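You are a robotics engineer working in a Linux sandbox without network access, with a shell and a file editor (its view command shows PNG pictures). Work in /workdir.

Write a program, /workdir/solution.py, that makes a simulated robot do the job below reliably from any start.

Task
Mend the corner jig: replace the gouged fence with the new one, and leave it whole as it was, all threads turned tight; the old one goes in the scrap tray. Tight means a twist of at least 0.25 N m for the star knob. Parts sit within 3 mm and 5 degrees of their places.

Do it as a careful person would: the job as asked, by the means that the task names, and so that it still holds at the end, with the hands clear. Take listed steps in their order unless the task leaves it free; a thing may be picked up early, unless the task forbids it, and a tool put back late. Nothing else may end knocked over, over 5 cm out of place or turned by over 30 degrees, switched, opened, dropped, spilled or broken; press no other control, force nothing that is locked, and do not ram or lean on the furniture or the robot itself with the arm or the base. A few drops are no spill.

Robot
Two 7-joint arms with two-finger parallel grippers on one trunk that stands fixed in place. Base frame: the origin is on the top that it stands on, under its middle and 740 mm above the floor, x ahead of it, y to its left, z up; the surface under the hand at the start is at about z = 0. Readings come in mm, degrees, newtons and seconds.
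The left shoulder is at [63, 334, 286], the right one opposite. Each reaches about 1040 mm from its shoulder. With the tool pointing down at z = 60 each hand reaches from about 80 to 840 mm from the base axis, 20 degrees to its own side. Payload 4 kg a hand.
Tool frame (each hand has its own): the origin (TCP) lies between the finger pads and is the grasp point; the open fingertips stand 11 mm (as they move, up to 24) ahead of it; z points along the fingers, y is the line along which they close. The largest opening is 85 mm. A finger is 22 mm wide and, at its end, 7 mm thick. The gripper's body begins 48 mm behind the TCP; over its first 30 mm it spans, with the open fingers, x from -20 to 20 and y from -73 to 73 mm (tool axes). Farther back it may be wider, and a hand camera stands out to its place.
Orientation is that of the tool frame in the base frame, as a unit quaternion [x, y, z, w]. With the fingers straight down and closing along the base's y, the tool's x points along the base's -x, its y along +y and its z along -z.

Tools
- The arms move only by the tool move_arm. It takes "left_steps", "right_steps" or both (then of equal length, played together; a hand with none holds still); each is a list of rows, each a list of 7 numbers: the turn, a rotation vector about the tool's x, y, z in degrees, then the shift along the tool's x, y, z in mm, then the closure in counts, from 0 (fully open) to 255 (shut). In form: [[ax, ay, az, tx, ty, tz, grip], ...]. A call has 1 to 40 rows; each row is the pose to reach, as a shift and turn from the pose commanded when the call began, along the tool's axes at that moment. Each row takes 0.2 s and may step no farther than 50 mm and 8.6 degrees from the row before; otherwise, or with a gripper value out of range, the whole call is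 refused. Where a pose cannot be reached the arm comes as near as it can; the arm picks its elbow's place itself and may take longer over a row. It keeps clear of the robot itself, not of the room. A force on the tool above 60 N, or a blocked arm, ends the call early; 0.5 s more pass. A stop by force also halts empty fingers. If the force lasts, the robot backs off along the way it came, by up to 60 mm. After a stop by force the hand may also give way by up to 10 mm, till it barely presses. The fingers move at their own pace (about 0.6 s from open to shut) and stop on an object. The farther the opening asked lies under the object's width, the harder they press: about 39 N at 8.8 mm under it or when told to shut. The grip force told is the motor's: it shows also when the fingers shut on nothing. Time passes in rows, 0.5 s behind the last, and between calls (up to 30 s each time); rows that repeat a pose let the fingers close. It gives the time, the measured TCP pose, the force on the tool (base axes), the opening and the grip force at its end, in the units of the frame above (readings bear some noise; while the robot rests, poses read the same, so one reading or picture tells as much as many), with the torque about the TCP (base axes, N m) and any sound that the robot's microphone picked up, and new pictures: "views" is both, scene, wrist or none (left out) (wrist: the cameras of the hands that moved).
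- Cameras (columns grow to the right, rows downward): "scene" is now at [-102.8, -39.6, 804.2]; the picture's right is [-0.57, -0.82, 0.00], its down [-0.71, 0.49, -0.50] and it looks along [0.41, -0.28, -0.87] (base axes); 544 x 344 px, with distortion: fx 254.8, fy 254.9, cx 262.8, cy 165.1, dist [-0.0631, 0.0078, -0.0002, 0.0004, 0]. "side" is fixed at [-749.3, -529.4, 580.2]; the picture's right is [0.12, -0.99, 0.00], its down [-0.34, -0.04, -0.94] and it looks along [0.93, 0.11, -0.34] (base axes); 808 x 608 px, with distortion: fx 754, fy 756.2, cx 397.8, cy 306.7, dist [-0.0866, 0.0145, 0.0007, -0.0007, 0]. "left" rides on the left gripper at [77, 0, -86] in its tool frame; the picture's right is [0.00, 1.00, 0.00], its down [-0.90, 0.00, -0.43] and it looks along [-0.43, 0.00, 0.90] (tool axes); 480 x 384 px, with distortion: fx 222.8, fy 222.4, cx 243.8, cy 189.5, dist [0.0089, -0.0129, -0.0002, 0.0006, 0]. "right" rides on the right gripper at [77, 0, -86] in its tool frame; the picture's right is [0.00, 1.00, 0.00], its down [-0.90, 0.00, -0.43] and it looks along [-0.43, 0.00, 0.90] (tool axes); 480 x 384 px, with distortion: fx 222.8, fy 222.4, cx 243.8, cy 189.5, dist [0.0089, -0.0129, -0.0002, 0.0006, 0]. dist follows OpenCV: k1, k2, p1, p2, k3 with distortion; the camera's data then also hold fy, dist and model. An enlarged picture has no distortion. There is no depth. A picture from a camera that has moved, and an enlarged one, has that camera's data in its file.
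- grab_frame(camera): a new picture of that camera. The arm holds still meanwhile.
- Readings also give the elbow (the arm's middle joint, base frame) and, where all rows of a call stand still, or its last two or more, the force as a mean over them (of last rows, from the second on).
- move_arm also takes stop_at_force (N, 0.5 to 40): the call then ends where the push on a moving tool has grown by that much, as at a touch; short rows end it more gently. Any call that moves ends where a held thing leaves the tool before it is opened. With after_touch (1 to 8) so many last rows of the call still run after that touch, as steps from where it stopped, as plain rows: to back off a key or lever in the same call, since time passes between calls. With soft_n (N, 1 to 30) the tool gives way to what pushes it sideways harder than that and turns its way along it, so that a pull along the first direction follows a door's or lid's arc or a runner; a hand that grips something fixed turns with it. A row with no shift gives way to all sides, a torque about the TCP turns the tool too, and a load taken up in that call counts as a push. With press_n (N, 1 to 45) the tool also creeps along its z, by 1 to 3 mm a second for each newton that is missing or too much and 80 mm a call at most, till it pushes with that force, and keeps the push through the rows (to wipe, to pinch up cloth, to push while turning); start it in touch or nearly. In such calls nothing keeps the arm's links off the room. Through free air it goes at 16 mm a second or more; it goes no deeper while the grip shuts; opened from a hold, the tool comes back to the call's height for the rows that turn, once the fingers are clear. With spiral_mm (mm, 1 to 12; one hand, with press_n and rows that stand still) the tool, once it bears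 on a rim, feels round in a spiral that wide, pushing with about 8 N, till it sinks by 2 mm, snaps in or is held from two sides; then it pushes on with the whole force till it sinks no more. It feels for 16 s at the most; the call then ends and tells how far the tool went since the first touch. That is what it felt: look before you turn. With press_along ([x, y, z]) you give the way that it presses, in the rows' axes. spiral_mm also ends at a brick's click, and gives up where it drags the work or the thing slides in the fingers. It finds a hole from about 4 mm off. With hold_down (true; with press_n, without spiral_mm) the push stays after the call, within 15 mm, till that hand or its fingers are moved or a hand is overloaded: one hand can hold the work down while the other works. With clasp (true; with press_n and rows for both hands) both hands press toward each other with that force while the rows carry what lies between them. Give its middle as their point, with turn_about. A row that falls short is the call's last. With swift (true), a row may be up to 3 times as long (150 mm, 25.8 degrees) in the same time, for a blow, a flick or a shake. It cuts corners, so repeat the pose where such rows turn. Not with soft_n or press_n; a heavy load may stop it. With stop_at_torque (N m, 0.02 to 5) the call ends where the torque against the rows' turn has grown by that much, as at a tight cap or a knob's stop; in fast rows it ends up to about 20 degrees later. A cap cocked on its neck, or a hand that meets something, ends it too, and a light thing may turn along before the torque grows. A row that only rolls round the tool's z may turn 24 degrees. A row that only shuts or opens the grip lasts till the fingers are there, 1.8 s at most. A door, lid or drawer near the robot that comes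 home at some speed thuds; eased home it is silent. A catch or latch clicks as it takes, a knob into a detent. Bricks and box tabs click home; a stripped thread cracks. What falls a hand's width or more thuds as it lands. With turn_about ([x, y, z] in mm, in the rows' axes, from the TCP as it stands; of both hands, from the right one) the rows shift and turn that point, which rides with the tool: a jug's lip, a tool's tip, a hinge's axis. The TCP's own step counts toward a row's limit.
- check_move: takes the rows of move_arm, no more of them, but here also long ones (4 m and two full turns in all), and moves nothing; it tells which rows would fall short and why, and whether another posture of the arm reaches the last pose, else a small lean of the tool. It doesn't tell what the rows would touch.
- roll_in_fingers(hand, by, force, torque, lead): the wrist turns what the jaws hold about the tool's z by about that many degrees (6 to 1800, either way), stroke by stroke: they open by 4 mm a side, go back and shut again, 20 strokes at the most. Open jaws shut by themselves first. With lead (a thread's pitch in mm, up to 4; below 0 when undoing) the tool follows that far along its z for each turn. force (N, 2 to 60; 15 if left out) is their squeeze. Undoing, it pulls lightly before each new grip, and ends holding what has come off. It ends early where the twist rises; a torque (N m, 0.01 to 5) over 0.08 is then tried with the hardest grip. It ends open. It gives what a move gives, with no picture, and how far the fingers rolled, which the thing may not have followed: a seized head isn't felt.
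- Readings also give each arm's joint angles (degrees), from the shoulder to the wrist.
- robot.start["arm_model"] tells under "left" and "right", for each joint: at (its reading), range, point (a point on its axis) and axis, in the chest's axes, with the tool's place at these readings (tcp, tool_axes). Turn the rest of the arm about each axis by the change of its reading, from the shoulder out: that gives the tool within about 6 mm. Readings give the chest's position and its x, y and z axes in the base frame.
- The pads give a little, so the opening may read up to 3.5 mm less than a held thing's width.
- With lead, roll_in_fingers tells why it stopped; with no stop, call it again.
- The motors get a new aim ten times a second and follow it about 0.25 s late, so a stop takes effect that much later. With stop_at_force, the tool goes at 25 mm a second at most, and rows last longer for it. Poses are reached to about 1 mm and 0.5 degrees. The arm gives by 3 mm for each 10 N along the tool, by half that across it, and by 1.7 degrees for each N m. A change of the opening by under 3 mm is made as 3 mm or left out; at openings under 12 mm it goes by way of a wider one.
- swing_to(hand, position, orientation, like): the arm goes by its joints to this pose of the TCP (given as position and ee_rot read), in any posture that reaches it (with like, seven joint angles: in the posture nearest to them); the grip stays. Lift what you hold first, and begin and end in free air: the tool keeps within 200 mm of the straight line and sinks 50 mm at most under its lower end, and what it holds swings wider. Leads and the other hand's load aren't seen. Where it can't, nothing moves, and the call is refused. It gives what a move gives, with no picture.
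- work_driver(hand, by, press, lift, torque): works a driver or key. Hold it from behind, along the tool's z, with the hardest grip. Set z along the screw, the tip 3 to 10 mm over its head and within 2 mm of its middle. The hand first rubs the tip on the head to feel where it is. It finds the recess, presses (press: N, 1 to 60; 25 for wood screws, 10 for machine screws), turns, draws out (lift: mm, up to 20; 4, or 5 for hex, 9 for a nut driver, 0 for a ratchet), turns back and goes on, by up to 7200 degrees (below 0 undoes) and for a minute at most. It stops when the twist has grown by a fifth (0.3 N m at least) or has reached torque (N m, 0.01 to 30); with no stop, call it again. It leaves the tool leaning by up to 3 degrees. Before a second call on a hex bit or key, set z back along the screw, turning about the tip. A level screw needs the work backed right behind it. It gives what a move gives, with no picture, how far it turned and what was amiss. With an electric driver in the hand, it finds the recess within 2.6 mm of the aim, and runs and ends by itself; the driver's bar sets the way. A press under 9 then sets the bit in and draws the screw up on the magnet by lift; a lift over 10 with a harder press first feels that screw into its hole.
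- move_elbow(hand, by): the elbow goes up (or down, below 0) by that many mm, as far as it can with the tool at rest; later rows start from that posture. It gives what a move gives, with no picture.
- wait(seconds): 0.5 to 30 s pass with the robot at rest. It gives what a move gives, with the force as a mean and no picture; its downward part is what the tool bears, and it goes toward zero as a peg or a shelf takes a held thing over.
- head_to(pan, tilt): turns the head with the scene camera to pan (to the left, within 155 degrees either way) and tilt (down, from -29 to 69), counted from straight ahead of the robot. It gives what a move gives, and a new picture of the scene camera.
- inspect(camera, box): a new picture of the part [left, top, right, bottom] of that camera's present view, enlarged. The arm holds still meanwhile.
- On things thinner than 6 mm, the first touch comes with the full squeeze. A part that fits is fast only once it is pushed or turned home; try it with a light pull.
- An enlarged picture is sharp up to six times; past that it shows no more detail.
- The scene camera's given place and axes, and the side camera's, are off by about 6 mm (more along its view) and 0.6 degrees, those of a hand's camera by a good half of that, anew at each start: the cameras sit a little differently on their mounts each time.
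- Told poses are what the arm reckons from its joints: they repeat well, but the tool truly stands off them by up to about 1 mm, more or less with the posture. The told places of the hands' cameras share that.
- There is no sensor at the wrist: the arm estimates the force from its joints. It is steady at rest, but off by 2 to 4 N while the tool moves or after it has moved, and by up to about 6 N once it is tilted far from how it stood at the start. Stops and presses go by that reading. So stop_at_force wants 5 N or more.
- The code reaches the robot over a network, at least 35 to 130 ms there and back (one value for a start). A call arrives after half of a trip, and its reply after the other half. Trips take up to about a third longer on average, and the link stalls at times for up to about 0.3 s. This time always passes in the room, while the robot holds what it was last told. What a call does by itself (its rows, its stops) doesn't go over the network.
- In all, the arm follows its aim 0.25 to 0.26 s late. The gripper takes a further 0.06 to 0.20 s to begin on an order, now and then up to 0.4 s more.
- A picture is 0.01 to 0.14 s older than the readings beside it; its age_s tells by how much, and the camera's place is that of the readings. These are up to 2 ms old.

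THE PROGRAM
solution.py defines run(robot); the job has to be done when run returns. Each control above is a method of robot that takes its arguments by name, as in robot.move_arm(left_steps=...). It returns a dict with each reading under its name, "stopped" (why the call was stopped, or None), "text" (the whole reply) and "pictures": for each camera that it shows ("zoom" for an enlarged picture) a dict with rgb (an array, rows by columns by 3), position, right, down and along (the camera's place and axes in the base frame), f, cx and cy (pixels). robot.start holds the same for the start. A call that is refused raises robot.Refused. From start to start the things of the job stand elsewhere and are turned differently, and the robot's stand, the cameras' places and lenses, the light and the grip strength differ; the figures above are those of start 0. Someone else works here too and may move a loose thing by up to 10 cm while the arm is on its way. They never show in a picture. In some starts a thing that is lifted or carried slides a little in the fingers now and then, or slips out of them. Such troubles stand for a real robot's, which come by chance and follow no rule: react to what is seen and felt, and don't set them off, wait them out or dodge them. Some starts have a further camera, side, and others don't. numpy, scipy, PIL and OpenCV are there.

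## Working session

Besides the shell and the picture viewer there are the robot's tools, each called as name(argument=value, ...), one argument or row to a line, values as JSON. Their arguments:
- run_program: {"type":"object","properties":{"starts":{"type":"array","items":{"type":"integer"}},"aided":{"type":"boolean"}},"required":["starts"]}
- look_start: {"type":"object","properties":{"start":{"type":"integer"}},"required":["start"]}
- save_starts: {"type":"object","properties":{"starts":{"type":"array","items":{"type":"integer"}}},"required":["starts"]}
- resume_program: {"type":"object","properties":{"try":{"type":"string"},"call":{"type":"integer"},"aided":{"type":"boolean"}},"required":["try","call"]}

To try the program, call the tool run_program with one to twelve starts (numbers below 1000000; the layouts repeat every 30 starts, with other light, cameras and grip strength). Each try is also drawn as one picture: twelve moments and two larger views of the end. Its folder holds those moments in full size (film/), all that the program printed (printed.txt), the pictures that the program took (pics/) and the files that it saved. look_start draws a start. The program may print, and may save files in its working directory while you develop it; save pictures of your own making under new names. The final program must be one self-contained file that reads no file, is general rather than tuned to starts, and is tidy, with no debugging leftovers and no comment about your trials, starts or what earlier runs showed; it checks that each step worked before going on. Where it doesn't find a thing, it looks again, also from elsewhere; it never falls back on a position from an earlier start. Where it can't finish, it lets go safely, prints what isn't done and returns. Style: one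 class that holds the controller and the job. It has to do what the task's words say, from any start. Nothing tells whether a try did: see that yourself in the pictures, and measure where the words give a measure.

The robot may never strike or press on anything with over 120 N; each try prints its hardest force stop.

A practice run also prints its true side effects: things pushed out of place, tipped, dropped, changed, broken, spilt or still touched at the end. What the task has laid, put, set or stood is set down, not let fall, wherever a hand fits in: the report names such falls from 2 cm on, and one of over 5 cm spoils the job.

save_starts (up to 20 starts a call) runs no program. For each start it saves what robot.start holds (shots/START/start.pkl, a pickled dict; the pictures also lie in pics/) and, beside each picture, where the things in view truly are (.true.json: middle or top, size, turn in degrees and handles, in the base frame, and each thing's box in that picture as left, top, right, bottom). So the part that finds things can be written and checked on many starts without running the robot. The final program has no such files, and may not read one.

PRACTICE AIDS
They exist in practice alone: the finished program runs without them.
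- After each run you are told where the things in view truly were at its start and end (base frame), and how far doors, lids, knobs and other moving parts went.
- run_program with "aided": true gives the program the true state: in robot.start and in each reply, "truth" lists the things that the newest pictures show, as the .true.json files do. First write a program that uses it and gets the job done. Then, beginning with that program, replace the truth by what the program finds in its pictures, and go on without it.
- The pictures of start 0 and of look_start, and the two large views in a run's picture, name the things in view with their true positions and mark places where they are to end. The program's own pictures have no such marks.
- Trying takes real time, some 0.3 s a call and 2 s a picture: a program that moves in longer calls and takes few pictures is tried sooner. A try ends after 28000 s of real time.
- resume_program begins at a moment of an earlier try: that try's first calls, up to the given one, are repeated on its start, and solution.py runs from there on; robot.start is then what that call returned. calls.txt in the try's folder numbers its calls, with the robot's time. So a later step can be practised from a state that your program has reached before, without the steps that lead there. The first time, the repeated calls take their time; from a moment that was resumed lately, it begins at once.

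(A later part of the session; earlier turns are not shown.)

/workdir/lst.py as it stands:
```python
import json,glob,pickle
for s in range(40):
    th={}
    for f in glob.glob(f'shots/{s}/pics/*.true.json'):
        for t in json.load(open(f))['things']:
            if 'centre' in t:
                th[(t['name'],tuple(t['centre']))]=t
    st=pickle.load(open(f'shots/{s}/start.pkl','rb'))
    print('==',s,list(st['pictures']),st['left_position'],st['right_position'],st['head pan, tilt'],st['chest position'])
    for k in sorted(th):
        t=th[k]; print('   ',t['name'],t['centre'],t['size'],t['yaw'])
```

```bash
cd /workdir; sed -i "s/st\['head pan, tilt'\]/st.get('head pan, tilt')/; s/st\['chest position'\]/st.get('chest position')/; s/st\['left_position'\]/st.get('left_position')/; s/st\['right_position'\]/st.get('right_position')/" lst.py; python3 lst.py | head -280; python3 -c "
import pickle
s=pickle.load(open('shots/1/start.pkl','rb')); print(s.keys()); print(s['text'])"
```

```text
== 0 ['scene', 'right', 'left', 'side'] [543.4, -8.3, 344.7] [449.0, -468.5, 248.4] [-34.7, 60.0] [0.0, 0.2, 285.9]
    clamp bar [356.0, -367.0, 40.0] [162.0, 117.0, 10.0] -45.0
    gouged fence [358.0, -381.0, 26.0] [185.0, 135.0, 18.0] -45.0
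    jig leaflet [641.0, -261.0, 133.0] [420.0, 193.0, 265.0] -29.0
    jig plate [361.0, -388.0, 26.0] [240.0, 170.0, 52.0] -45.0
    new fence [188.0, -196.0, 9.0] [185.0, 135.0, 18.0] 3.0
    scrap tray [573.0, -572.0, 18.0] [245.0, 200.0, 35.0] -45.0
    star knob [278.0, -347.0, 59.0] [40.0, 35.0, 28.0] -45.0
    star knob [434.0, -379.0, 59.0] [40.0, 35.0, 28.0] -45.0
== 1 ['scene', 'right', 'left', 'side'] [376.4, -10.6, 276.1] [376.9, -500.9, 321.5] None [0.0, -0.0, 285.9]
    clamp bar [356.0, -367.0, 40.0] [162.0, 117.0, 10.0] -45.0
    gouged fence [358.0, -381.0, 26.0] [185.0, 135.0, 18.0] -45.0
    jig leaflet [450.0, -163.0, 133.0] [420.0, 193.0, 265.0] -43.0
    jig plate [361.0, -388.0, 26.0] [240.0, 170.0, 52.0] -45.0
    new fence [138.0, -199.0, 9.0] [185.0, 135.0, 18.0] -60.0
    scrap tray [573.0, -572.0, 18.0] [245.0, 200.0, 35.0] -45.0
    star knob [278.0, -347.0, 59.0] [40.0, 35.0, 28.0] -45.0
    star knob [434.0, -379.0, 59.0] [40.0, 35.0, 28.0] -45.0
== 2 ['scene', 'right', 'left', 'side'] [375.1, -27.9, 246.0] [413.9, -471.0, 316.3] [-37.4, 61.7] [-0.1, -0.1, 286.0]
    clamp bar [356.0, -367.0, 40.0] [162.0, 117.0, 10.0] -45.0
    gouged fence [358.0, -381.0, 26.0] [185.0, 135.0, 18.0] -45.0
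    jig leaflet [535.0, -111.0, 133.0] [420.0, 193.0, 265.0] -46.0
    jig plate [361.0, -388.0, 26.0] [240.0, 170.0, 52.0] -45.0
    new fence [188.0, -44.0, 9.0] [185.0, 135.0, 18.0] 138.0
    scrap tray [573.0, -572.0, 18.0] [245.0, 200.0, 35.0] -45.0
    star knob [278.0, -347.0, 59.0] [40.0, 35.0, 28.0] -45.0
    star knob [434.0, -379.0, 59.0] [40.0, 35.0, 28.0] -45.0
== 3 ['scene', 'right', 'left', 'side'] [373.6, -43.1, 270.1] [449.2, -494.5, 249.9] None [0.0, 0.1, 285.6]
    clamp bar [356.0, -367.0, 40.0] [162.0, 117.0, 10.0] -45.0
    gouged fence [358.0, -381.0, 26.0] [185.0, 135.0, 18.0] -45.0
    jig leaflet [600.0, -244.0, 133.0] [420.0, 193.0, 265.0] -48.0
    jig plate [361.0, -388.0, 26.0] [240.0, 170.0, 52.0] -45.0
    new fence [199.0, -126.0, 9.0] [185.0, 135.0, 18.0] -30.0
    scrap tray [573.0, -572.0, 18.0] [245.0, 200.0, 35.0] -45.0
    star knob [278.0, -347.0, 59.0] [40.0, 35.0, 28.0] -45.0
    star knob [434.0, -379.0, 59.0] [40.0, 35.0, 28.0] -45.0
== 4 ['scene', 'right', 'left', 'side'] [373.7, -42.3, 243.7] [389.8, -491.5, 307.3] None [-0.0, -0.1, 285.8]
    clamp bar [356.0, -367.0, 40.0] [162.0, 117.0, 10.0] -45.0
    gouged fence [358.0, -381.0, 26.0] [185.0, 135.0, 18.0] -45.0
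    jig leaflet [585.0, -200.0, 133.0] [420.0, 193.0, 265.0] -55.0
    jig plate [361.0, -388.0, 26.0] [240.0, 170.0, 52.0] -45.0
    new fence [184.0, -208.0, 9.0] [185.0, 135.0, 18.0] -146.0
    scrap tray [573.0, -572.0, 18.0] [245.0, 200.0, 35.0] -45.0
    star knob [278.0, -347.0, 59.0] [40.0, 35.0, 28.0] -45.0
    star knob [434.0, -379.0, 59.0] [40.0, 35.0, 28.0] -45.0
== 5 ['scene', 'right', 'left', 'side'] [543.4, -15.8, 286.3] [435.6, -475.3, 332.6] [-28.9, 54.8] [-0.0, -0.0, 285.9]
    clamp bar [391.0, -402.0, 40.0] [162.0, 117.0, 10.0] -45.0
    gouged fence [393.0, -417.0, 26.0] [185.0, 135.0, 18.0] -45.0
    jig leaflet [611.0, -296.0, 133.0] [420.0, 193.0, 265.0] -42.0
    jig plate [397.0, -424.0, 26.0] [240.0, 170.0, 52.0] -45.0
    new fence [230.0, -112.0, 9.0] [185.0, 135.0, 18.0] -102.0
    scrap tray [609.0, -608.0, 18.0] [245.0, 200.0, 35.0] -45.0
    star knob [313.0, -383.0, 59.0] [40.0, 35.0, 28.0] -45.0
    star knob [469.0, -414.0, 59.0] [40.0, 35.0, 28.0] -45.0
== 6 ['scene', 'right', 'left', 'side'] [538.1, -76.0, 289.4] [470.8, -549.3, 308.5] None [0.0, -0.2, 285.8]
    clamp bar [356.0, -367.0, 40.0] [162.0, 117.0, 10.0] -45.0
    gouged fence [358.0, -381.0, 26.0] [185.0, 135.0, 18.0] -45.0
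    jig leaflet [583.0, -192.0, 133.0] [420.0, 193.0, 265.0] -51.0
    jig plate [361.0, -388.0, 26.0] [240.0, 170.0, 52.0] -45.0
    new fence [166.0, -113.0, 9.0] [185.0, 135.0, 18.0] -154.0
    scrap tray [573.0, -572.0, 18.0] [245.0, 200.0, 35.0] -45.0
    star knob [278.0, -347.0, 59.0] [40.0, 35.0, 28.0] -45.0
    star knob [434.0, -379.0, 59.0] [40.0, 35.0, 28.0] -45.0
== 7 ['scene', 'right', 'left', 'side'] [374.9, -31.0, 341.7] [466.2, -546.9, 254.0] [-26.6, 58.5] [-0.0, -0.0, 285.7]
    clamp bar [427.0, -437.0, 40.0] [162.0, 117.0, 10.0] -45.0
    gouged fence [429.0, -452.0, 26.0] [185.0, 135.0, 18.0] -45.0
    jig leaflet [677.0, -314.0, 133.0] [420.0, 193.0, 265.0] -38.0
    jig plate [432.0, -459.0, 26.0] [240.0, 170.0, 52.0] -45.0
    new fence [194.0, -172.0, 9.0] [185.0, 135.0, 18.0] -66.0
    scrap tray [644.0, -643.0, 18.0] [245.0, 200.0, 35.0] -45.0
    star knob [349.0, -418.0, 59.0] [40.0, 35.0, 28.0] -45.0
    star knob [505.0, -450.0, 59.0] [40.0, 35.0, 28.0] -45.0
== 8 ['scene', 'right', 'left', 'side'] [542.9, -22.4, 310.4] [455.5, -514.1, 268.6] [-34.6, 56.3] [0.1, -0.1, 285.8]
    clamp bar [427.0, -437.0, 40.0] [162.0, 117.0, 10.0] -45.0
    gouged fence [428.0, -452.0, 26.0] [185.0, 135.0, 18.0] -45.0
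    jig leaflet [561.0, -191.0, 133.0] [420.0, 193.0, 265.0] -53.0
    jig plate [432.0, -459.0, 26.0] [240.0, 170.0, 52.0] -45.0
    new fence [260.0, -311.0, 9.0] [185.0, 135.0, 18.0] -119.0
    scrap tray [644.0, -643.0, 18.0] [245.0, 200.0, 35.0] -45.0
    star knob [349.0, -418.0, 59.0] [40.0, 35.0, 28.0] -45.0
    star knob [505.0, -450.0, 59.0] [40.0, 35.0, 28.0] -45.0
== 9 ['scene', 'right', 'left', 'side'] [541.2, -49.0, 286.6] [437.5, -535.3, 311.2] None [-0.0, -0.1, 285.8]
    clamp bar [356.0, -367.0, 40.0] [162.0, 117.0, 10.0] -45.0
    gouged fence [358.0, -381.0, 26.0] [185.0, 135.0, 18.0] -45.0
    jig leaflet [561.0, -158.0, 133.0] [420.0, 193.0, 265.0] -45.0
    jig plate [361.0, -388.0, 26.0] [240.0, 170.0, 52.0] -45.0
    new fence [188.0, -246.0, 9.0] [185.0, 135.0, 18.0] 144.0
    scrap tray [573.0, -572.0, 18.0] [245.0, 200.0, 35.0] -45.0
    star knob [278.0, -347.0, 59.0] [40.0, 35.0, 28.0] -45.0
    star knob [434.0, -379.0, 59.0] [40.0, 35.0, 28.0] -45.0
== 10 ['scene', 'right', 'left', 'side'] [376.0, -13.1, 339.0] [420.6, -464.3, 302.6] None [-0.1, -0.1, 285.7]
    clamp bar [356.0, -367.0, 40.0] [162.0, 117.0, 10.0] -45.0
    gouged fence [358.0, -381.0, 26.0] [185.0, 135.0, 18.0] -45.0
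    jig leaflet [614.0, -271.0, 133.0] [420.0, 193.0, 265.0] -41.0
    jig plate [361.0, -388.0, 26.0] [240.0, 170.0, 52.0] -45.0
    new fence [186.0, -195.0, 9.0] [185.0, 135.0, 18.0] -85.0
    scrap tray [573.0, -572.0, 18.0] [245.0, 200.0, 35.0] -45.0
    star knob [278.0, -347.0, 59.0] [40.0, 35.0, 28.0] -45.0
    star knob [434.0, -379.0, 59.0] [40.0, 35.0, 28.0] -45.0
== 11 ['scene', 'right', 'left', 'side'] [376.3, -10.7, 246.9] [480.6, -562.0, 315.5] None [0.0, -0.0, 285.9]
    clamp bar [356.0, -367.0, 40.0] [162.0, 117.0, 10.0] -45.0
    gouged fence [358.0, -381.0, 26.0] [185.0, 135.0, 18.0] -45.0
    jig leaflet [595.0, -174.0, 133.0] [420.0, 193.0, 265.0] -52.0
    jig plate [361.0, -388.0, 26.0] [240.0, 170.0, 52.0] -45.0
    new fence [226.0, -198.0, 9.0] [185.0, 135.0, 18.0] 153.0
    scrap tray [573.0, -572.0, 18.0] [245.0, 200.0, 35.0] -45.0
    star knob [278.0, -347.0, 59.0] [40.0, 35.0, 28.0] -45.0
    star knob [434.0, -379.0, 59.0] [40.0, 35.0, 28.0] -45.0
== 12 ['scene', 'right', 'left', 'side'] [543.5, -29.9, 319.1] [454.2, -538.2, 304.8] None [0.0, -0.1, 285.8]
    clamp bar [356.0, -367.0, 40.0] [162.0, 117.0, 10.0] -45.0
    gouged fence [358.0, -381.0, 26.0] [185.0, 135.0, 18.0] -45.0
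    jig leaflet [633.0, -277.0, 133.0] [420.0, 193.0, 265.0] -55.0
    jig plate [361.0, -388.0, 26.0] [240.0, 170.0, 52.0] -45.0
    new fence [152.0, -140.0, 9.0] [185.0, 135.0, 18.0] 136.0
    scrap tray [573.0, -572.0, 18.0] [245.0, 200.0, 35.0] -45.0
    star knob [278.0, -347.0, 59.0] [40.0, 35.0, 28.0] -45.0
    star knob [434.0, -379.0, 59.0] [40.0, 35.0, 28.0] -45.0
== 13 ['scene', 'right', 'left', 'side'] [375.0, -30.6, 338.2] [467.8, -533.7, 259.6] [-53.8, 58.6] [-0.1, -0.1, 285.9]
    clamp bar [427.0, -437.0, 40.0] [162.0, 117.0, 10.0] -45.0
    gouged fence [429.0, -452.0, 26.0] [185.0, 135.0, 18.0] -45.0
    jig leaflet [642.0, -329.0, 133.0] [420.0, 193.0, 265.0] -44.0
    jig plate [432.0, -459.0, 26.0] [240.0, 170.0, 52.0] -45.0
    new fence [189.0, -164.0, 9.0] [185.0, 135.0, 18.0] 180.0
    scrap tray [644.0, -643.0, 18.0] [245.0, 200.0, 35.0] -45.0
    star knob [349.0, -418.0, 59.0] [40.0, 35.0, 28.0] -45.0
    star knob [505.0, -450.0, 59.0] [40.0, 35.0, 28.0] -45.0
== 14 ['scene', 'right', 'left', 'side'] [374.4, -28.7, 246.6] [496.5, -577.0, 251.9] None [-0.1, -0.0, 285.9]
    clamp bar [356.0, -367.0, 40.0] [162.0, 117.0, 10.0] -45.0
    gouged fence [358.0, -381.0, 26.0] [185.0, 135.0, 18.0] -45.0
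    jig leaflet [649.0, -248.0, 133.0] [420.0, 193.0, 265.0] -53.0
    jig plate [361.0, -388.0, 26.0] [240.0, 170.0, 52.0] -45.0
    new fence [209.0, -24.0, 9.0] [185.0, 135.0, 18.0] 156.0
    scrap tray [573.0, -572.0, 18.0] [245.0, 200.0, 35.0] -45.0
    star knob [278.0, -347.0, 59.0] [40.0, 35.0, 28.0] -45.0
    star knob [434.0, -379.0, 59.0] [40.0, 35.0, 28.0] -45.0
== 15 ['scene', 'right', 'left', 'side'] [373.9, -47.6, 329.1] [438.4, -566.3, 266.0] None [0.0, -0.1, 285.8]
    clamp bar [356.0, -367.0, 40.0] [162.0, 117.0, 10.0] -45.0
    gouged fence [358.0, -381.0, 26.0] [185.0, 135.0, 18.0] -45.0
    jig leaflet [548.0, -166.0, 133.0] [420.0, 193.0, 265.0] -39.0
    jig plate [361.0, -388.0, 26.0] [240.0, 170.0, 52.0] -45.0
    new fence [168.0, -146.0, 9.0] [185.0, 135.0, 18.0] -133.0
    scrap tray [573.0, -572.0, 18.0] [245.0, 200.0, 35.0] -45.0
    star knob [278.0, -347.0, 59.0] [40.0, 35.0, 28.0] -45.0
    star knob [434.0, -379.0, 59.0] [40.0, 35.0, 28.0] -45.0
== 16 ['scene', 'right', 'left', 'side'] [375.6, -22.6, 330.0] [480.5, -613.2, 265.5] None [-0.1, 0.0, 285.8]
    clamp bar [356.0, -367.0, 40.0] [162.0, 117.0, 10.0] -45.0
    gouged fence [358.0, -381.0, 26.0] [185.0, 135.0, 18.0] -45.0
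    jig leaflet [561.0, -141.0, 133.0] [420.0, 193.0, 265.0] -43.0
    jig plate [361.0, -388.0, 26.0] [240.0, 170.0, 52.0] -45.0
    new fence [199.0, -142.0, 9.0] [185.0, 135.0, 18.0] 152.0
    scrap tray [573.0, -572.0, 18.0] [245.0, 200.0, 35.0] -45.0
    star knob [278.0, -347.0, 59.0] [40.0, 35.0, 28.0] -45.0
    star knob [434.0, -379.0, 59.0] [40.0, 35.0, 28.0] -45.0
== 17 ['scene', 'right', 'left', 'side'] [542.2, -37.1, 317.8] [489.5, -570.7, 275.7] [-6.1, 57.4] [-0.1, -0.1, 285.9]
    clamp bar [356.0, -367.0, 40.0] [162.0, 117.0, 10.0] -45.0
    gouged fence [358.0, -381.0, 26.0] [185.0, 135.0, 18.0] -45.0
    jig leaflet [618.0, -227.0, 133.0] [420.0, 193.0, 265.0] -36.0
    jig plate [361.0, -388.0, 26.0] [240.0, 170.0, 52.0] -45.0
    new fence [207.0, -58.0, 9.0] [185.0, 135.0, 18.0] 15.0
    scrap tray [573.0, -572.0, 18.0] [245.0, 200.0, 35.0] -45.0
    star knob [278.0, -347.0, 59.0] [40.0, 35.0, 28.0] -45.0
    star knob [434.0, -379.0, 59.0] [40.0, 35.0, 28.0] -45.0
== 18 ['scene', 'right', 'left', 'side'] [541.5, -47.2, 336.5] [425.9, -606.6, 254.0] None [0.0, -0.1, 285.9]
    clamp bar [356.0, -367.0, 40.0] [162.0, 117.0, 10.0] -45.0
    gouged fence [358.0, -381.0, 26.0] [185.0, 135.0, 18.0] -45.0
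    jig leaflet [591.0, -165.0, 133.0] [420.0, 193.0, 265.0] -46.0
    jig plate [361.0, -388.0, 26.0] [240.0, 170.0, 52.0] -45.0
    new fence [175.0, -45.0, 9.0] [185.0, 135.0, 18.0] -147.0
    scrap tray [573.0, -572.0, 18.0] [245.0, 200.0, 35.0] -45.0
    star knob [278.0, -347.0, 59.0] [40.0, 35.0, 28.0] -45.0
    star knob [434.0, -379.0, 59.0] [40.0, 35.0, 28.0] -45.0
== 19 ['scene', 'right', 'left', 'side'] [372.5, -53.2, 256.7] [446.1, -465.0, 253.2] None [-0.1, -0.0, 285.9]
    clamp bar [427.0, -437.0, 40.0] [162.0, 117.0, 10.0] -45.0
    gouged fence [429.0, -452.0, 26.0] [185.0, 135.0, 18.0] -45.0
    jig leaflet [585.0, -208.0, 133.0] [420.0, 193.0, 265.0] -61.0
    jig plate [432.0, -459.0, 26.0] [240.0, 170.0, 52.0] -45.0
    new fence [172.0, -196.0, 9.0] [185.0, 135.0, 18.0] 173.0
    scrap tray [644.0, -643.0, 18.0] [245.0, 200.0, 35.0] -45.0
    star knob [349.0, -418.0, 59.0] [40.0, 35.0, 28.0] -45.0
    star knob [505.0, -450.0, 59.0] [40.0, 35.0, 28.0] -45.0
== 20 ['scene', 'right', 'left', 'side'] [538.2, -75.1, 288.9] [477.6, -577.3, 282.1] None [0.1, -0.1, 285.6]
    clamp bar [356.0, -367.0, 40.0] [162.0, 117.0, 10.0] -45.0
    gouged fence [358.0, -381.0, 26.0] [185.0, 135.0, 18.0] -45.0
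    jig leaflet [520.0, -113.0, 133.0] [420.0, 193.0, 265.0] -44.0
    jig plate [361.0, -388.0, 26.0] [240.0, 170.0, 52.0] -45.0
    new fence [185.0, -132.0, 9.0] [185.0, 135.0, 18.0] 64.0
    scrap tray [573.0, -572.0, 18.0] [245.0, 200.0, 35.0] -45.0
    star knob [278.0, -347.0, 59.0] [40.0, 35.0, 28.0] -45.0
    star knob [434.0, -379.0, 59.0] [40.0, 35.0, 28.0] -45.0
== 21 ['scene', 'right', 'left', 'side'] [376.5, -8.3, 346.7] [436.0, -512.2, 337.0] None [0.2, -0.1, 285.8]
    clamp bar [356.0, -367.0, 40.0] [162.0, 117.0, 10.0] -45.0
    gouged fence [358.0, -381.0, 26.0] [185.0, 135.0, 18.0] -45.0
    jig leaflet [556.0, -191.0, 133.0] [420.0, 193.0, 265.0] -48.0
    jig plate [361.0, -388.0, 26.0] [240.0, 170.0, 52.0] -45.0
    new fence [150.0, -124.0, 9.0] [185.0, 135.0, 18.0] -3.0
    scrap tray [573.0, -572.0, 18.0] [245.0, 200.0, 35.0] -45.0
    star knob [278.0, -347.0, 59.0] [40.0, 35.0, 28.0] -45.0
    star knob [434.0, -379.0, 59.0] [40.0, 35.0, 28.0] -45.0
== 22 ['scene', 'right', 'left', 'side'] [543.8, -1.3, 318.5] [451.1, -601.9, 292.8] [-18.3, 60.4] [-0.1, 0.0, 285.9]
    clamp bar [427.0, -437.0, 40.0] [162.0, 117.0, 10.0] -45.0
    gouged fence [428.0, -452.0, 26.0] [185.0, 135.0, 18.0] -45.0
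    jig leaflet [682.0, -348.0, 133.0] [420.0, 193.0, 265.0] -52.0
    jig plate [432.0, -459.0, 26.0] [240.0, 170.0, 52.0] -45.0
    new fence [241.0, -137.0, 9.0] [185.0, 135.0, 18.0] -57.0
    scrap tray [644.0, -643.0, 18.0] [245.0, 200.0, 35.0] -45.0
    star knob [349.0, -418.0, 59.0] [40.0, 35.0, 28.0] -45.0
    star knob [505.0, -450.0, 59.0] [40.0, 35.0, 28.0] -45.0
== 23 ['scene', 'right', 'left', 'side'] [540.9, -47.2, 296.6] [424.6, -621.1, 280.6] [-17.4, 60.7] [-0.0, 0.1, 285.5]
    clamp bar [356.0, -367.0, 40.0] [162.0, 117.0, 10.0] -45.0
    gouged fence [358.0, -381.0, 26.0] [185.0, 135.0, 18.0] -45.0
    jig leaflet [553.0, -225.0, 133.0] [420.0, 193.0, 265.0] -40.0
    jig plate [361.0, -388.0, 26.0] [240.0, 170.0, 52.0] -45.0
    new fence [126.0, -113.0, 9.0] [185.0, 135.0, 18.0] -97.0
    scrap tray [573.0, -572.0, 18.0] [245.0, 200.0, 35.0] -45.0
    star knob [278.0, -347.0, 59.0] [40.0, 35.0, 28.0] -45.0
    star knob [434.0, -379.0, 59.0] [40.0, 35.0, 28.0] -45.0
== 24 ['scene', 'right', 'left', 'side'] [374.8, -25.9, 278.1] [462.7, -630.1, 291.6] None [-0.0, -0.1, 285.8]
    clamp bar [356.0, -367.0, 40.0] [162.0, 117.0, 10.0] -45.0
    gouged fence [358.0, -381.0, 26.0] [185.0, 135.0, 18.0] -45.0
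    jig leaflet [633.0, -282.0, 133.0] [420.0, 193.0, 265.0] -52.0
    jig plate [361.0, -388.0, 26.0] [240.0, 170.0, 52.0] -45.0
    new fence [172.0, -211.0, 9.0] [185.0, 135.0, 18.0] -146.0
    scrap tray [573.0, -572.0, 18.0] [245.0, 200.0, 35.0] -45.0
    star knob [278.0, -347.0, 59.0] [40.0, 35.0, 28.0] -45.0
    star knob [434.0, -379.0, 59.0] [40.0, 35.0, 28.0] -45.0
== 25 ['scene', 'right', 'left', 'side'] [538.1, -76.2, 292.2] [371.7, -512.2, 336.1] None [-0.1, -0.3, 285.8]
    clamp bar [356.0, -367.0, 40.0] [162.0, 117.0, 10.0] -45.0
    gouged fence [358.0, -381.0, 26.0] [185.0, 135.0, 18.0] -45.0
    jig leaflet [630.0, -240.0, 133.0] [420.0, 193.0, 265.0] -49.0
    jig plate [361.0, -388.0, 26.0] [240.0, 170.0, 52.0] -45.0
    new fence [190.0, -134.0, 9.0] [185.0, 135.0, 18.0] -123.0
    scrap tray [573.0, -572.0, 18.0] [245.0, 200.0, 35.0] -45.0
    star knob [278.0, -347.0, 59.0] [40.0, 35.0, 28.0] -45.0
    star knob [434.0, -379.0, 59.0] [40.0, 35.0, 28.0] -45.0
== 26 ['scene', 'right', 'left', 'side'] [536.6, -85.7, 322.8] [423.5, -462.7, 345.4] None [-0.2, -0.1, 285.8]
    clamp bar [356.0, -367.0, 40.0] [162.0, 117.0, 10.0] -45.0
    gouged fence [358.0, -381.0, 26.0] [185.0, 135.0, 18.0] -45.0
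    jig leaflet [533.0, -124.0, 133.0] [420.0, 193.0, 265.0] -43.0
    jig plate [361.0, -388.0, 26.0] [240.0, 170.0, 52.0] -45.0
    new fence [246.0, -165.0, 9.0] [185.0, 135.0, 18.0] -42.0
    scrap tray [573.0, -572.0, 18.0] [245.0, 200.0, 35.0] -45.0
    star knob [278.0, -347.0, 59.0] [40.0, 35.0, 28.0] -45.0
    star knob [434.0, -379.0, 59.0] [40.0, 35.0, 28.0] -45.0
== 27 ['scene', 'right', 'left', 'side'] [375.4, -22.6, 267.0] [446.3, -476.7, 335.3] None [0.1, 0.0, 285.7]
    clamp bar [356.0, -367.0, 40.0] [162.0, 117.0, 10.0] -45.0
    gouged fence [358.0, -381.0, 26.0] [185.0, 135.0, 18.0] -45.0
    jig leaflet [646.0, -267.0, 133.0] [420.0, 193.0, 265.0] -49.0
    jig plate [361.0, -388.0, 26.0] [240.0, 170.0, 52.0] -45.0
    new fence [243.0, -65.0, 9.0] [185.0, 135.0, 18.0] 42.0
    scrap tray [573.0, -572.0, 18.0] [245.0, 200.0, 35.0] -45.0
    star knob [278.0, -347.0, 59.0] [40.0, 35.0, 28.0] -45.0
    star knob [434.0, -379.0, 59.0] [40.0, 35.0, 28.0] -45.0
== 28 ['scene', 'right', 'left', 'side'] [374.2, -34.6, 334.5] [433.0, -521.1, 298.6] None [0.0, -0.2, 285.7]
    clamp bar [356.0, -367.0, 40.0] [162.0, 117.0, 10.0] -45.0
    gouged fence [358.0, -381.0, 26.0] [185.0, 135.0, 18.0] -45.0
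    jig leaflet [518.0, -171.0, 133.0] [420.0, 193.0, 265.0] -46.0
    jig plate [361.0, -388.0, 26.0] [240.0, 170.0, 52.0] -45.0
    new fence [160.0, -152.0, 9.0] [185.0, 135.0, 18.0] 77.0
    scrap tray [573.0, -572.0, 18.0] [245.0, 200.0, 35.0] -45.0
    star knob [278.0, -347.0, 59.0] [40.0, 35.0, 28.0] -45.0
    star knob [434.0, -379.0, 59.0] [40.0, 35.0, 28.0] -45.0
== 29 ['scene', 'right', 'left', 'side'] [376.2, -3.1, 345.2] [388.1, -492.5, 332.7] None [0.1, 0.0, 285.8]
    clamp bar [356.0, -367.0, 40.0] [162.0, 117.0, 10.0] -45.0
    gouged fence [358.0, -381.0, 26.0] [185.0, 135.0, 18.0] -45.0
    jig leaflet [568.0, -182.0, 133.0] [420.0, 193.0, 265.0] -53.0
    jig plate [361.0, -388.0, 26.0] [240.0, 170.0, 52.0] -45.0
    new fence [234.0, -171.0, 9.0] [185.0, 135.0, 18.0] -59.0
    scrap tray [573.0, -572.0, 18.0] [245.0, 200.0, 35.0] -45.0
    star knob [278.0, -347.0, 59.0] [40.0, 35.0, 28.0] -45.0
    star knob [434.0, -379.0, 59.0] [40.0, 35.0, 28.0] -45.0
== 30 ['scene', 'right', 'left', 'side'] [542.7, -26.8, 301.1] [381.4, -563.9, 349.5] None [-0.1, 0.2, 285.9]
    clamp bar [356.0, -367.0, 40.0] [162.0, 117.0, 10.0] -45.0
    gouged fence [358.0, -381.0, 26.0] [185.0, 135.0, 18.0] -45.0
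    jig leaflet [641.0, -262.0, 133.0] [420.0, 193.0, 265.0] -29.0
    jig plate [361.0, -388.0, 26.0] [240.0, 170.0, 52.0] -45.0
    new fence [187.0, -196.0, 9.0] [185.0, 135.0, 18.0] 3.0
    scrap tray [573.0, -572.0, 18.0] [245.0, 200.0, 35.0] -45.0
    star knob [278.0, -347.0, 59.0] [40.0, 35.0, 28.0] -45.0
    star knob [434.0, -379.0, 59.0] [40.0, 35.0, 28.0] -45.0
== 31 ['scene', 'right', 'left', 'side'] [375.2, -30.4, 252.6] [411.4, -632.7, 245.3] None [-0.0, -0.0, 285.8]
dict_keys(['stopped', 'text', 'time', 'left_position', 'left_ee_rot', 'left_wrist_force', 'left_torque', 'left_gripper_width', 'left_finger_force', 'left_joint angles', 'left_elbow', 'right_position', 'right_ee_rot', 'right_wrist_force', 'right_torque', 'right_gripper_width', 'right_finger_force', 'right_joint angles', 'right_elbow', 'chest position', 'chest axes', 'pictures', 'arm_model'])
time: 0.0
left_position: [376.4, -10.6, 276.1]
left_ee_rot: [0.0, 1.0, 0.0, 0.0]
left_wrist_force: [0.1, 0.3, 0.0]
left_torque: [-0.04, 0.01, -0.01]
left_gripper_width: 85.2
left_finger_force: 0.0
left_joint angles: [49.2, 22.7, 3.3, 83.7, -1.3, 73.7, 134.2]
left_elbow: [170.0, 210.0, 674.1]
right_position: [376.9, -500.9, 321.5]
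right_ee_rot: [-0.001, 1.0, 0.0, 0.001]
right_wrist_force: [0.5, 0.3, 0.0]
right_torque: [-0.03, 0.06, 0.01]
right_gripper_width: 85.2
right_finger_force: 0.0
right_joint angles: [2.1, 7.6, 35.5, 96.9, -4.5, 76.9, -145.7]
right_elbow: [118.9, -334.0, 702.2]
chest position: [0.0, -0.0, 285.9]
chest axes: [[1.0, -0.0002, 0.0], [0.0002, 1.0, 0.0], [0.0, 0.0, 1.0]]Exception ignored on flushing sys.stdout:
BrokenPipeError: [Errno 32] Broken pipe
```

```bash
cd /workdir; mkdir -p v; cat > mont.py <<'E'
import sys,cv2,numpy as np
def montage(files,cols,scale=1.0,out='v/m.png',labels=None):
    ims=[cv2.imread(f) if isinstance(f,str) else f for f in files]
    h=max(i.shape[0] for i in ims); w=max(i.shape[1] for i in ims)
    h=int(h*scale);w=int(w*scale)
    rows=(len(ims)+cols-1)//cols
    M=np.zeros((rows*h,cols*w,3),np.uint8)
    for k,i in enumerate(ims):
        i=cv2.resize(i,None,fx=scale,fy=scale,interpolation=cv2.INTER_AREA if scale<1 else cv2.INTER_CUBIC)[:h,:w].copy()
        lab=labels[k] if labels else (files[k] if isinstance(files[k],str) else str(k))
        cv2.putText(i,str(lab)[-40:],(3,14),0,0.45,(0,255,255),1)
        M[k//cols*h:k//cols*h+i.shape[0],k%cols*w:k%cols*w+i.shape[1]]=i
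    cv2.imwrite(out,M)
if __name__=='__main__':
    montage(sys.argv[4:],int(sys.argv[2]),float(sys.argv[3]),sys.argv[1])
E
python3 mont.py v/m1.png 3 1 shots/{0,1,2,3,4,5,6,7,8,9,10,11}/pics/000_scene.png
python3 mont.py v/m2.png 4 1 shots/{0,1,2,3,4,5,6,7,8,9,10,11}/pics/000_right.png
python3 mont.py v/m3.png 2 1 shots/{1,2,3,5}/pics/000_side.png
```

```text
(no output)
```

View /workdir/v/m1.png

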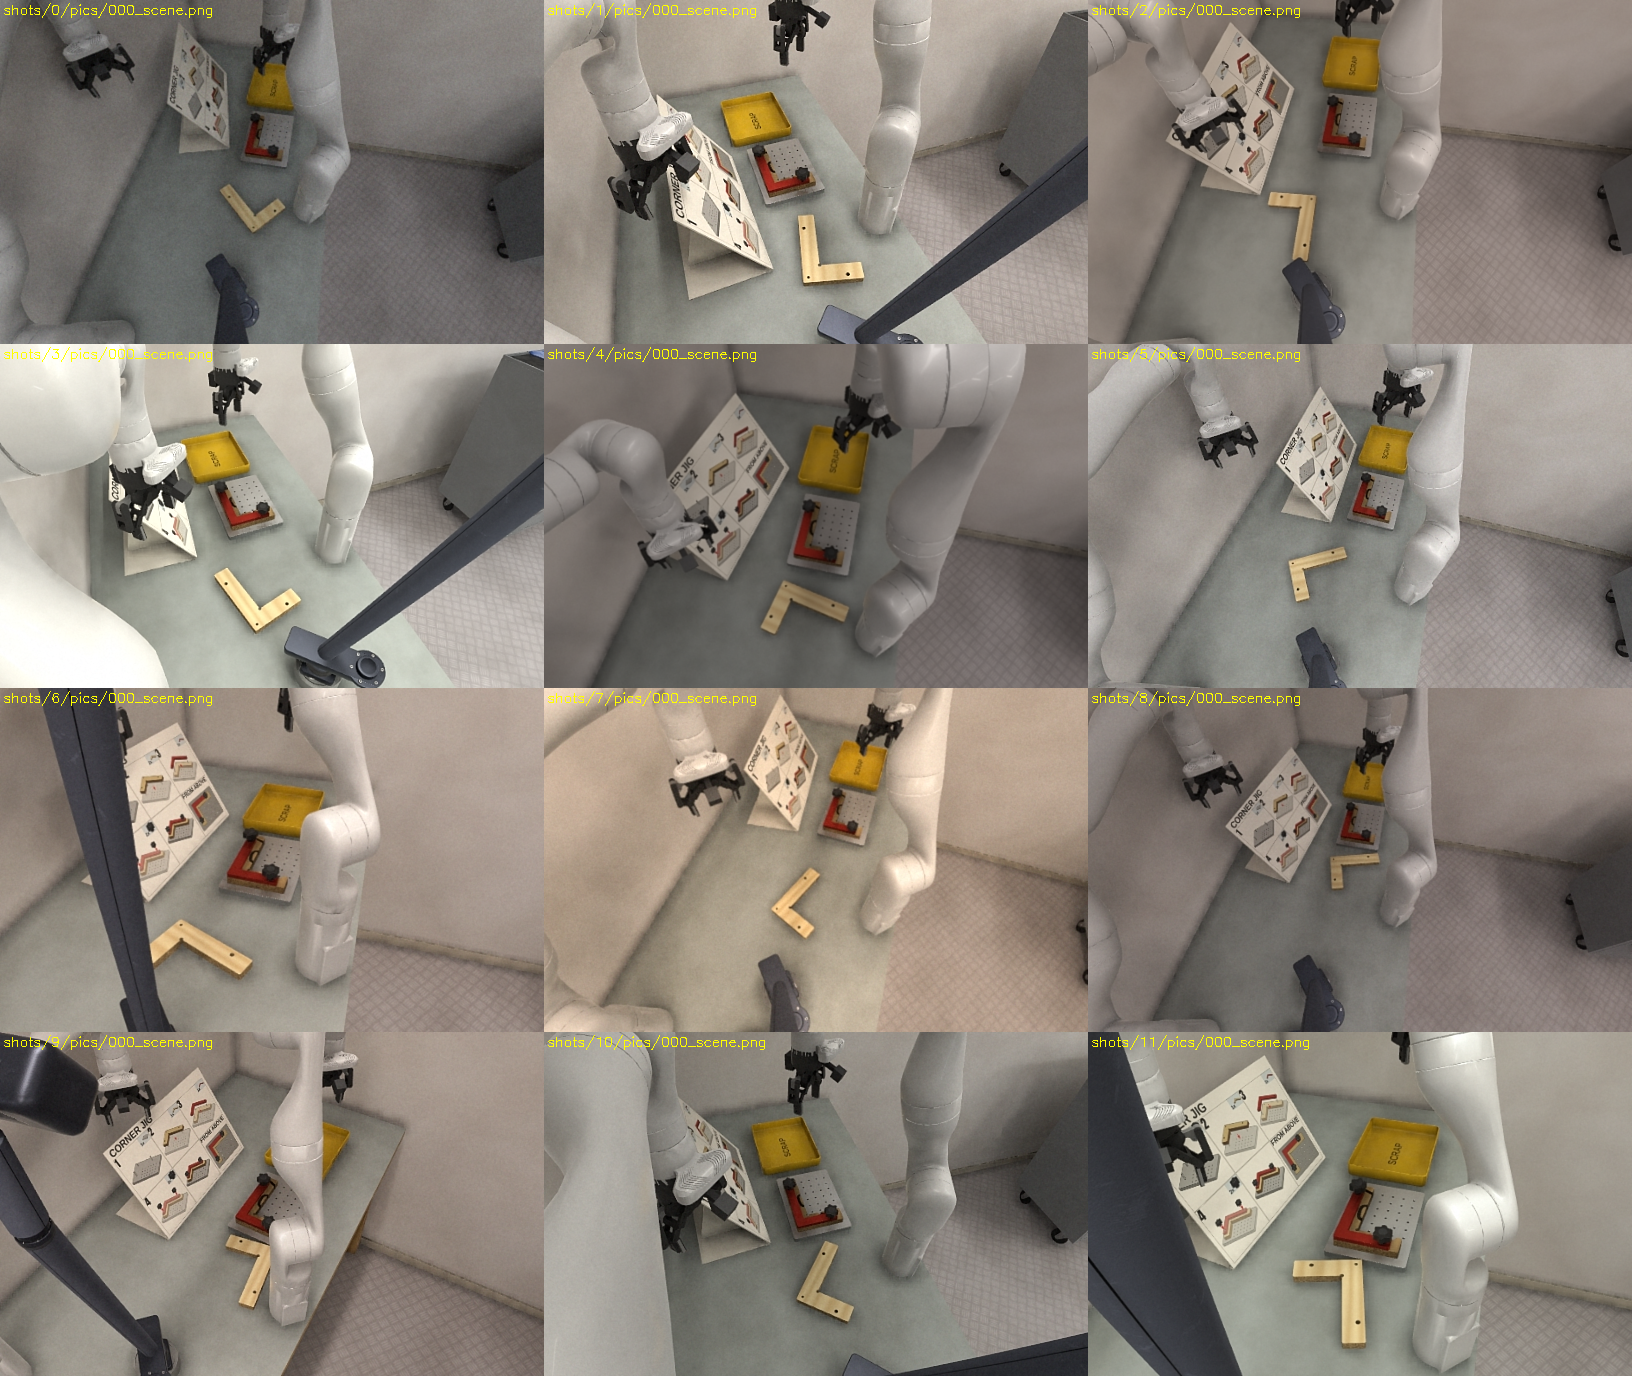

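View /workdir/v/m2.png

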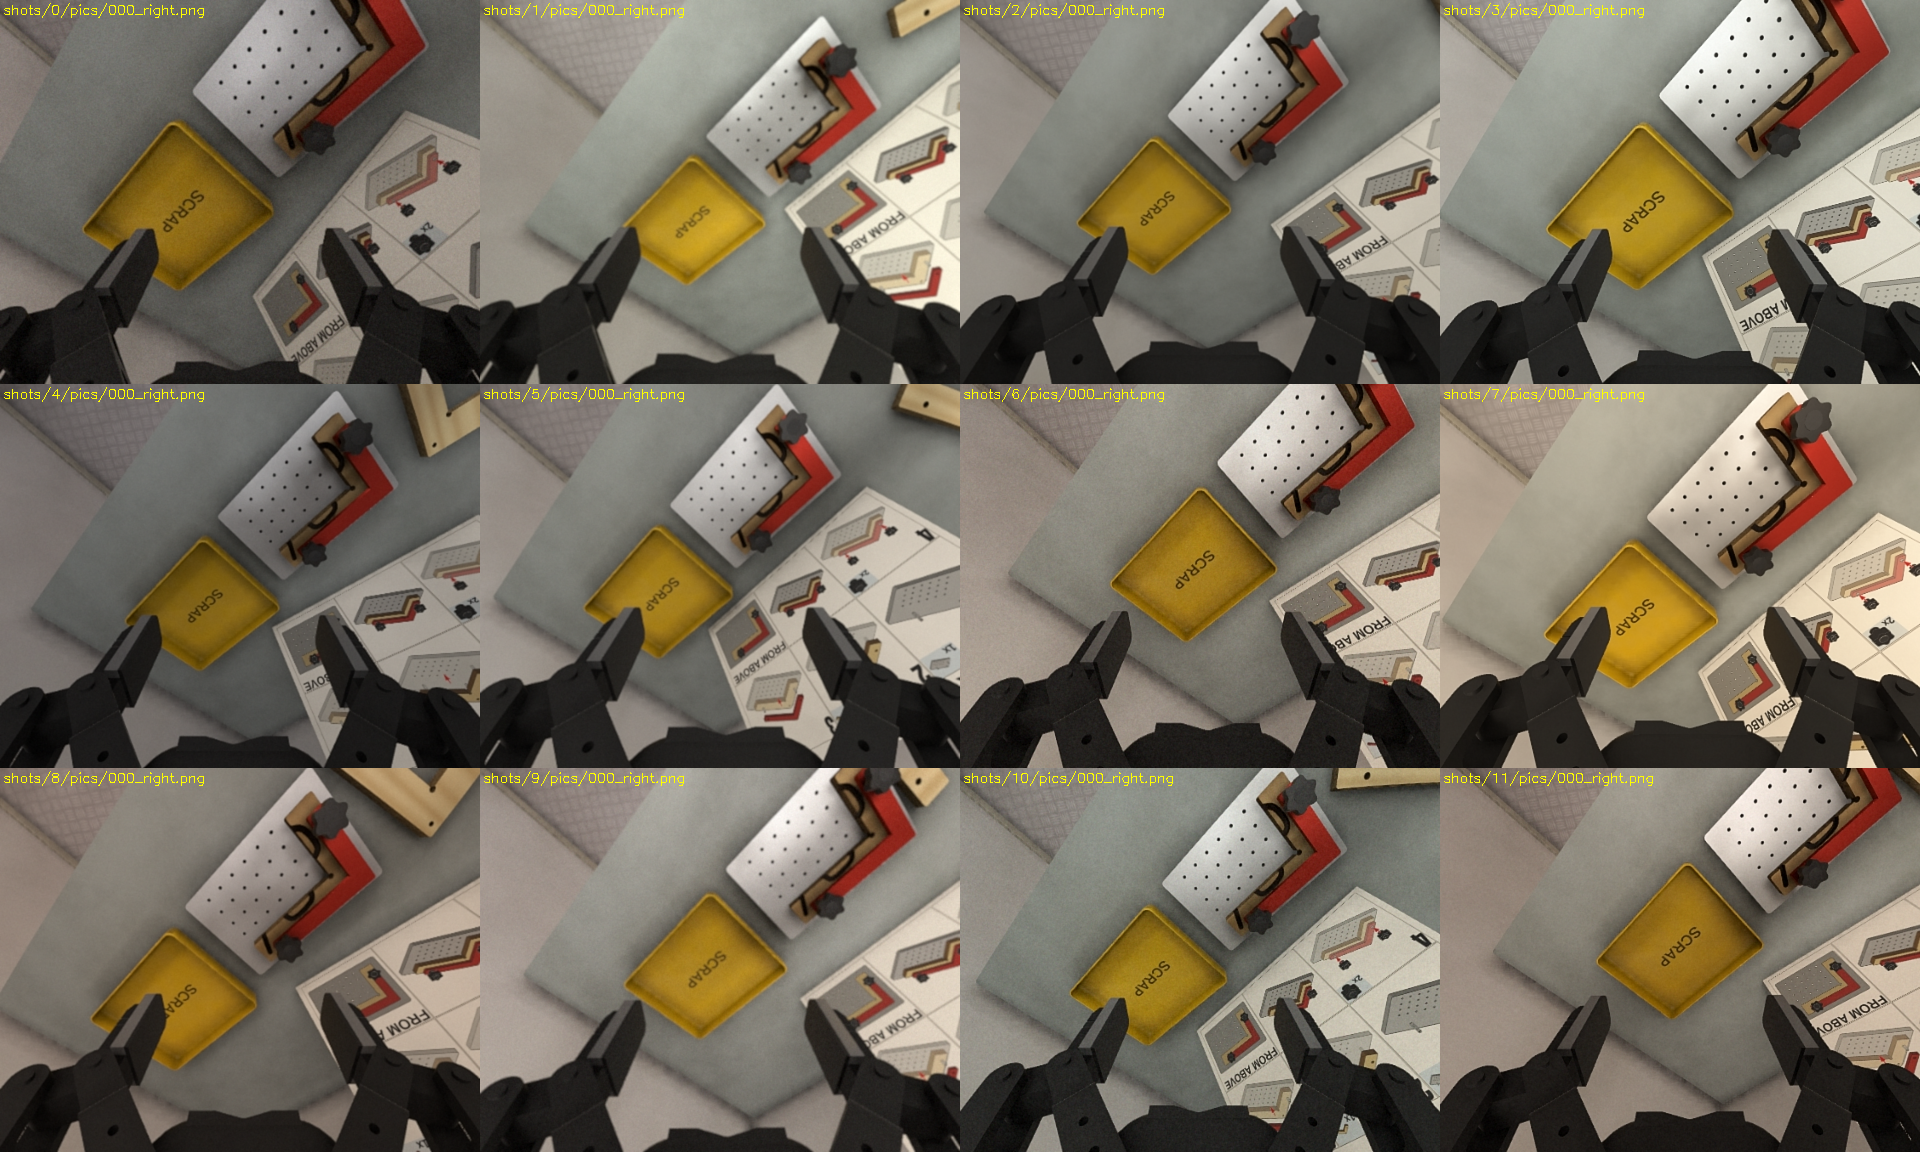

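View /workdir/v/m3.png

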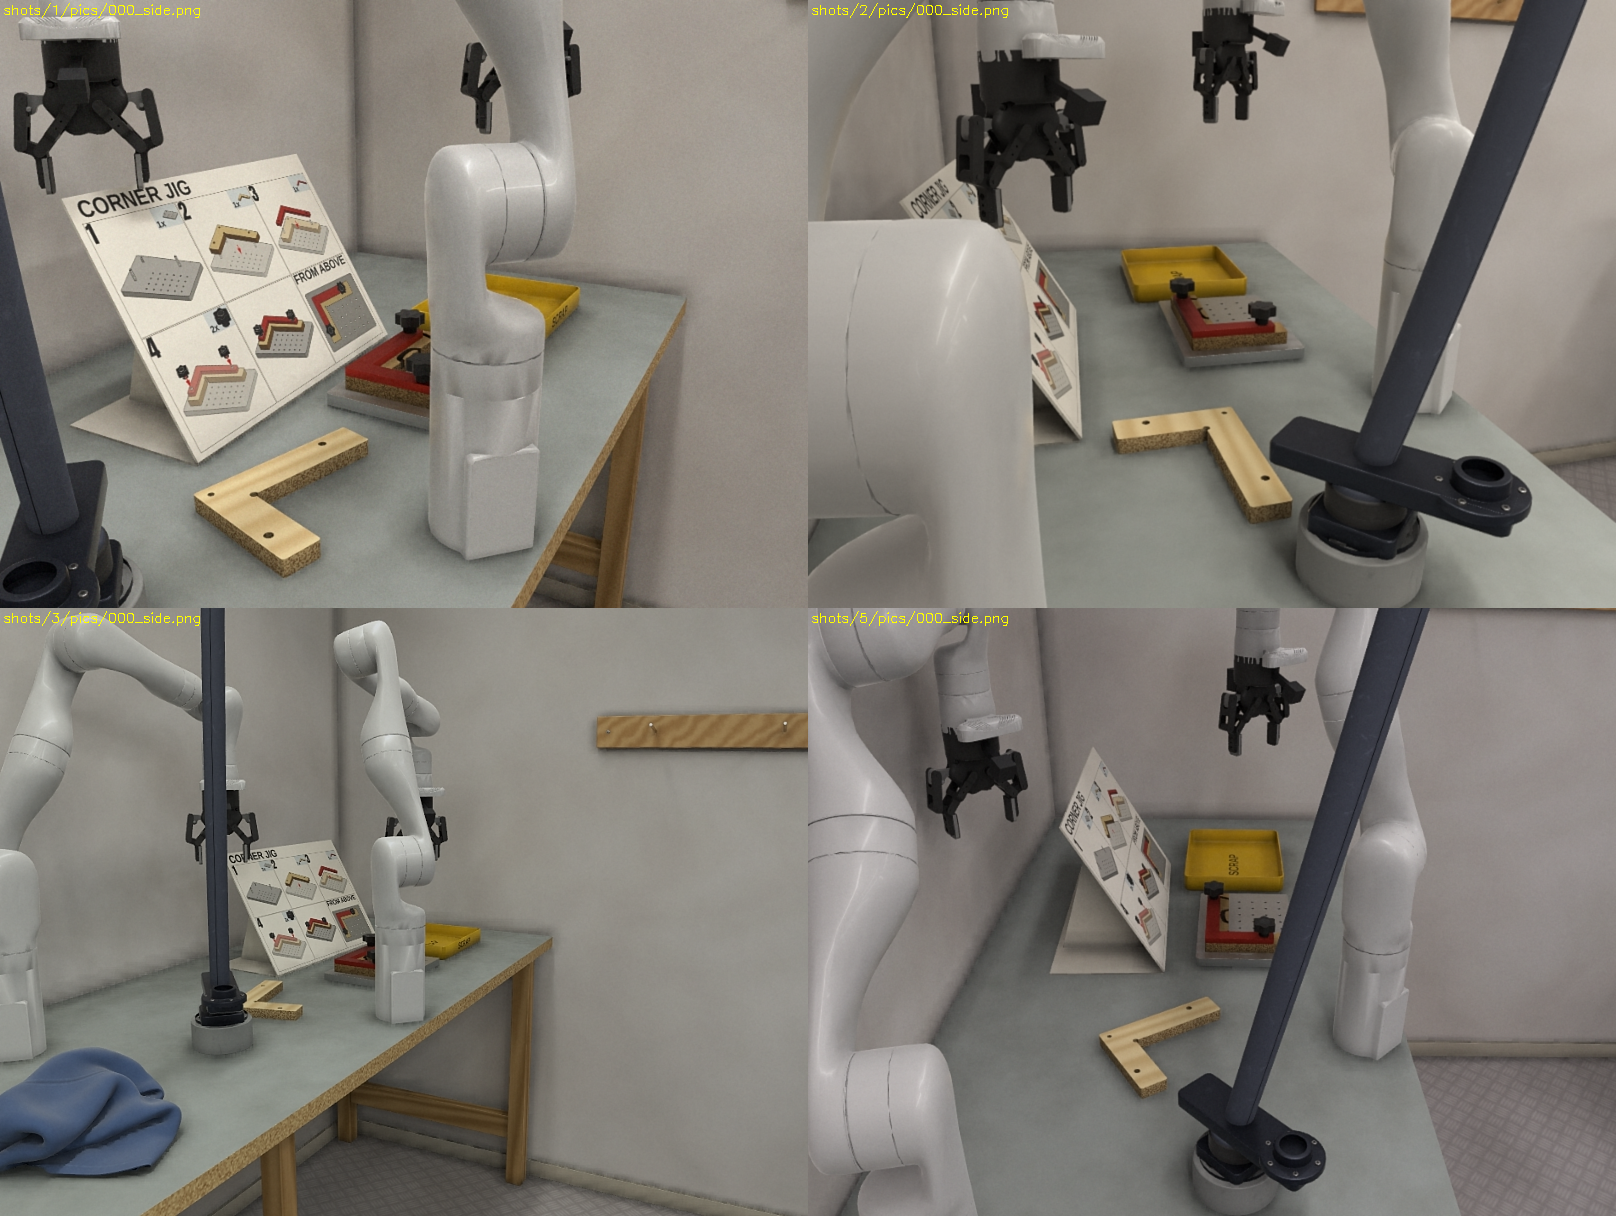

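```bash
cd /workdir; cat > base.py <<'E'
import os, sys, pickle, time
import numpy as np, cv2
from scipy.spatial.transform import Rotation as Rot

def down(yaw, tilt=0.0):
    """yaw: heading of the camera's look (deg); tilt>0 leans fingers toward the heading"""
    return (Rot.from_euler('z', yaw, degrees=True) * Rot.from_euler('y', 180 - tilt, degrees=True)).as_matrix()

class B:
    def __init__(s, robot):
        s.r = robot; s.last = robot.start; s.grip = 0; s.n = 0; s.h='right'
    def pose(s):
        return np.array(s.last[s.h+'_position'], float), Rot.from_quat(s.last[s.h+'_ee_rot']).as_matrix()
    def rows(s, p, R, grip, step=40, astep=8):
        p0, R0 = s.pose()
        d = R0.T @ (np.array(p, float) - p0); rv = Rot.from_matrix(R0.T @ R).as_rotvec(degrees=True)
        n = int(max(1, np.ceil(np.linalg.norm(d) / step), np.ceil(np.linalg.norm(rv) / astep)))
        return [[*map(float, rv * k / n), *map(float, d * k / n), grip] for k in range(1, n + 1)]
    def go(s, p, R=None, grip=None, step=40, hold=0, **kw):
        if R is None: R = s.pose()[1]
        if grip is not None: s.grip = grip
        rows = s.rows(p, R, s.grip, step)
        rows += [rows[-1]] * hold
        s.last = s.r.move_arm(**{s.h+'_steps': rows[:40]}, **kw)
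        s.rep('go', p)
        return s.last
    def rep(s, *a):
        L = s.last; h=s.h
        print(*[np.round(x,1) if isinstance(x,(np.ndarray,list,tuple)) else x for x in a], '| t', L['time'], L[h+'_position'], 'F', L[h+'_wrist_force'], 'T', L[h+'_torque'], 'w', L[h+'_gripper_width'], L[h+'_finger_force'], 'J', L[h+'_joint angles'], L['stopped'])
    def save(s, name, rep):
        pickle.dump(rep, open(name + '.pkl', 'wb'))
    def snap(s, name, cam='right'):
        rep = s.r.grab_frame(camera=cam); s.save(name, rep); return rep
    def zoom(s, name, box, cam='right'):
        rep = s.r.inspect(camera=cam, box=box); s.save(name, rep); return rep
E
cat base.py > solution.py; cat >> solution.py <<'E'

def run(robot):
    b = B(robot)
    print(os.getcwd(), os.listdir('.'), os.path.exists('/workdir/base.py'))
    print([m for m in dir(robot) if not m.startswith('_')])
    print(robot.start.get('truth'))
    b.go([400, -430, 200], down(-45))
    r = b.snap('a1'); print(r['text']); print(r.keys())
    b.go([380, -400, 140], down(-45))
    b.snap('a2')
    r = b.zoom('a2z', [120, 0, 360, 192]); print(r['text'], {k: (v.shape if k == 'rgb' else v) for k, v in r['pictures']['zoom'].items()})
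    b.go([380, -400, 200], down(-45))
    b.go([380, -400, 200], down(45))
    b.snap('a3')
    b.go([400, -420, 200], down(60, 35))
    b.snap('a4')
    b.zoom('a4z', [80, 0, 400, 256])
    b.go([380, -400, 250], down(45))
    b.go([230, -200, 200], down(45))
    b.snap('a5')
    try:
        r = robot.head_to(pan=-20, tilt=69); print(r['text']); b.save('a6', r)
    except Exception as e:
        print('head', repr(e))
E
```

```text
(no output)
```

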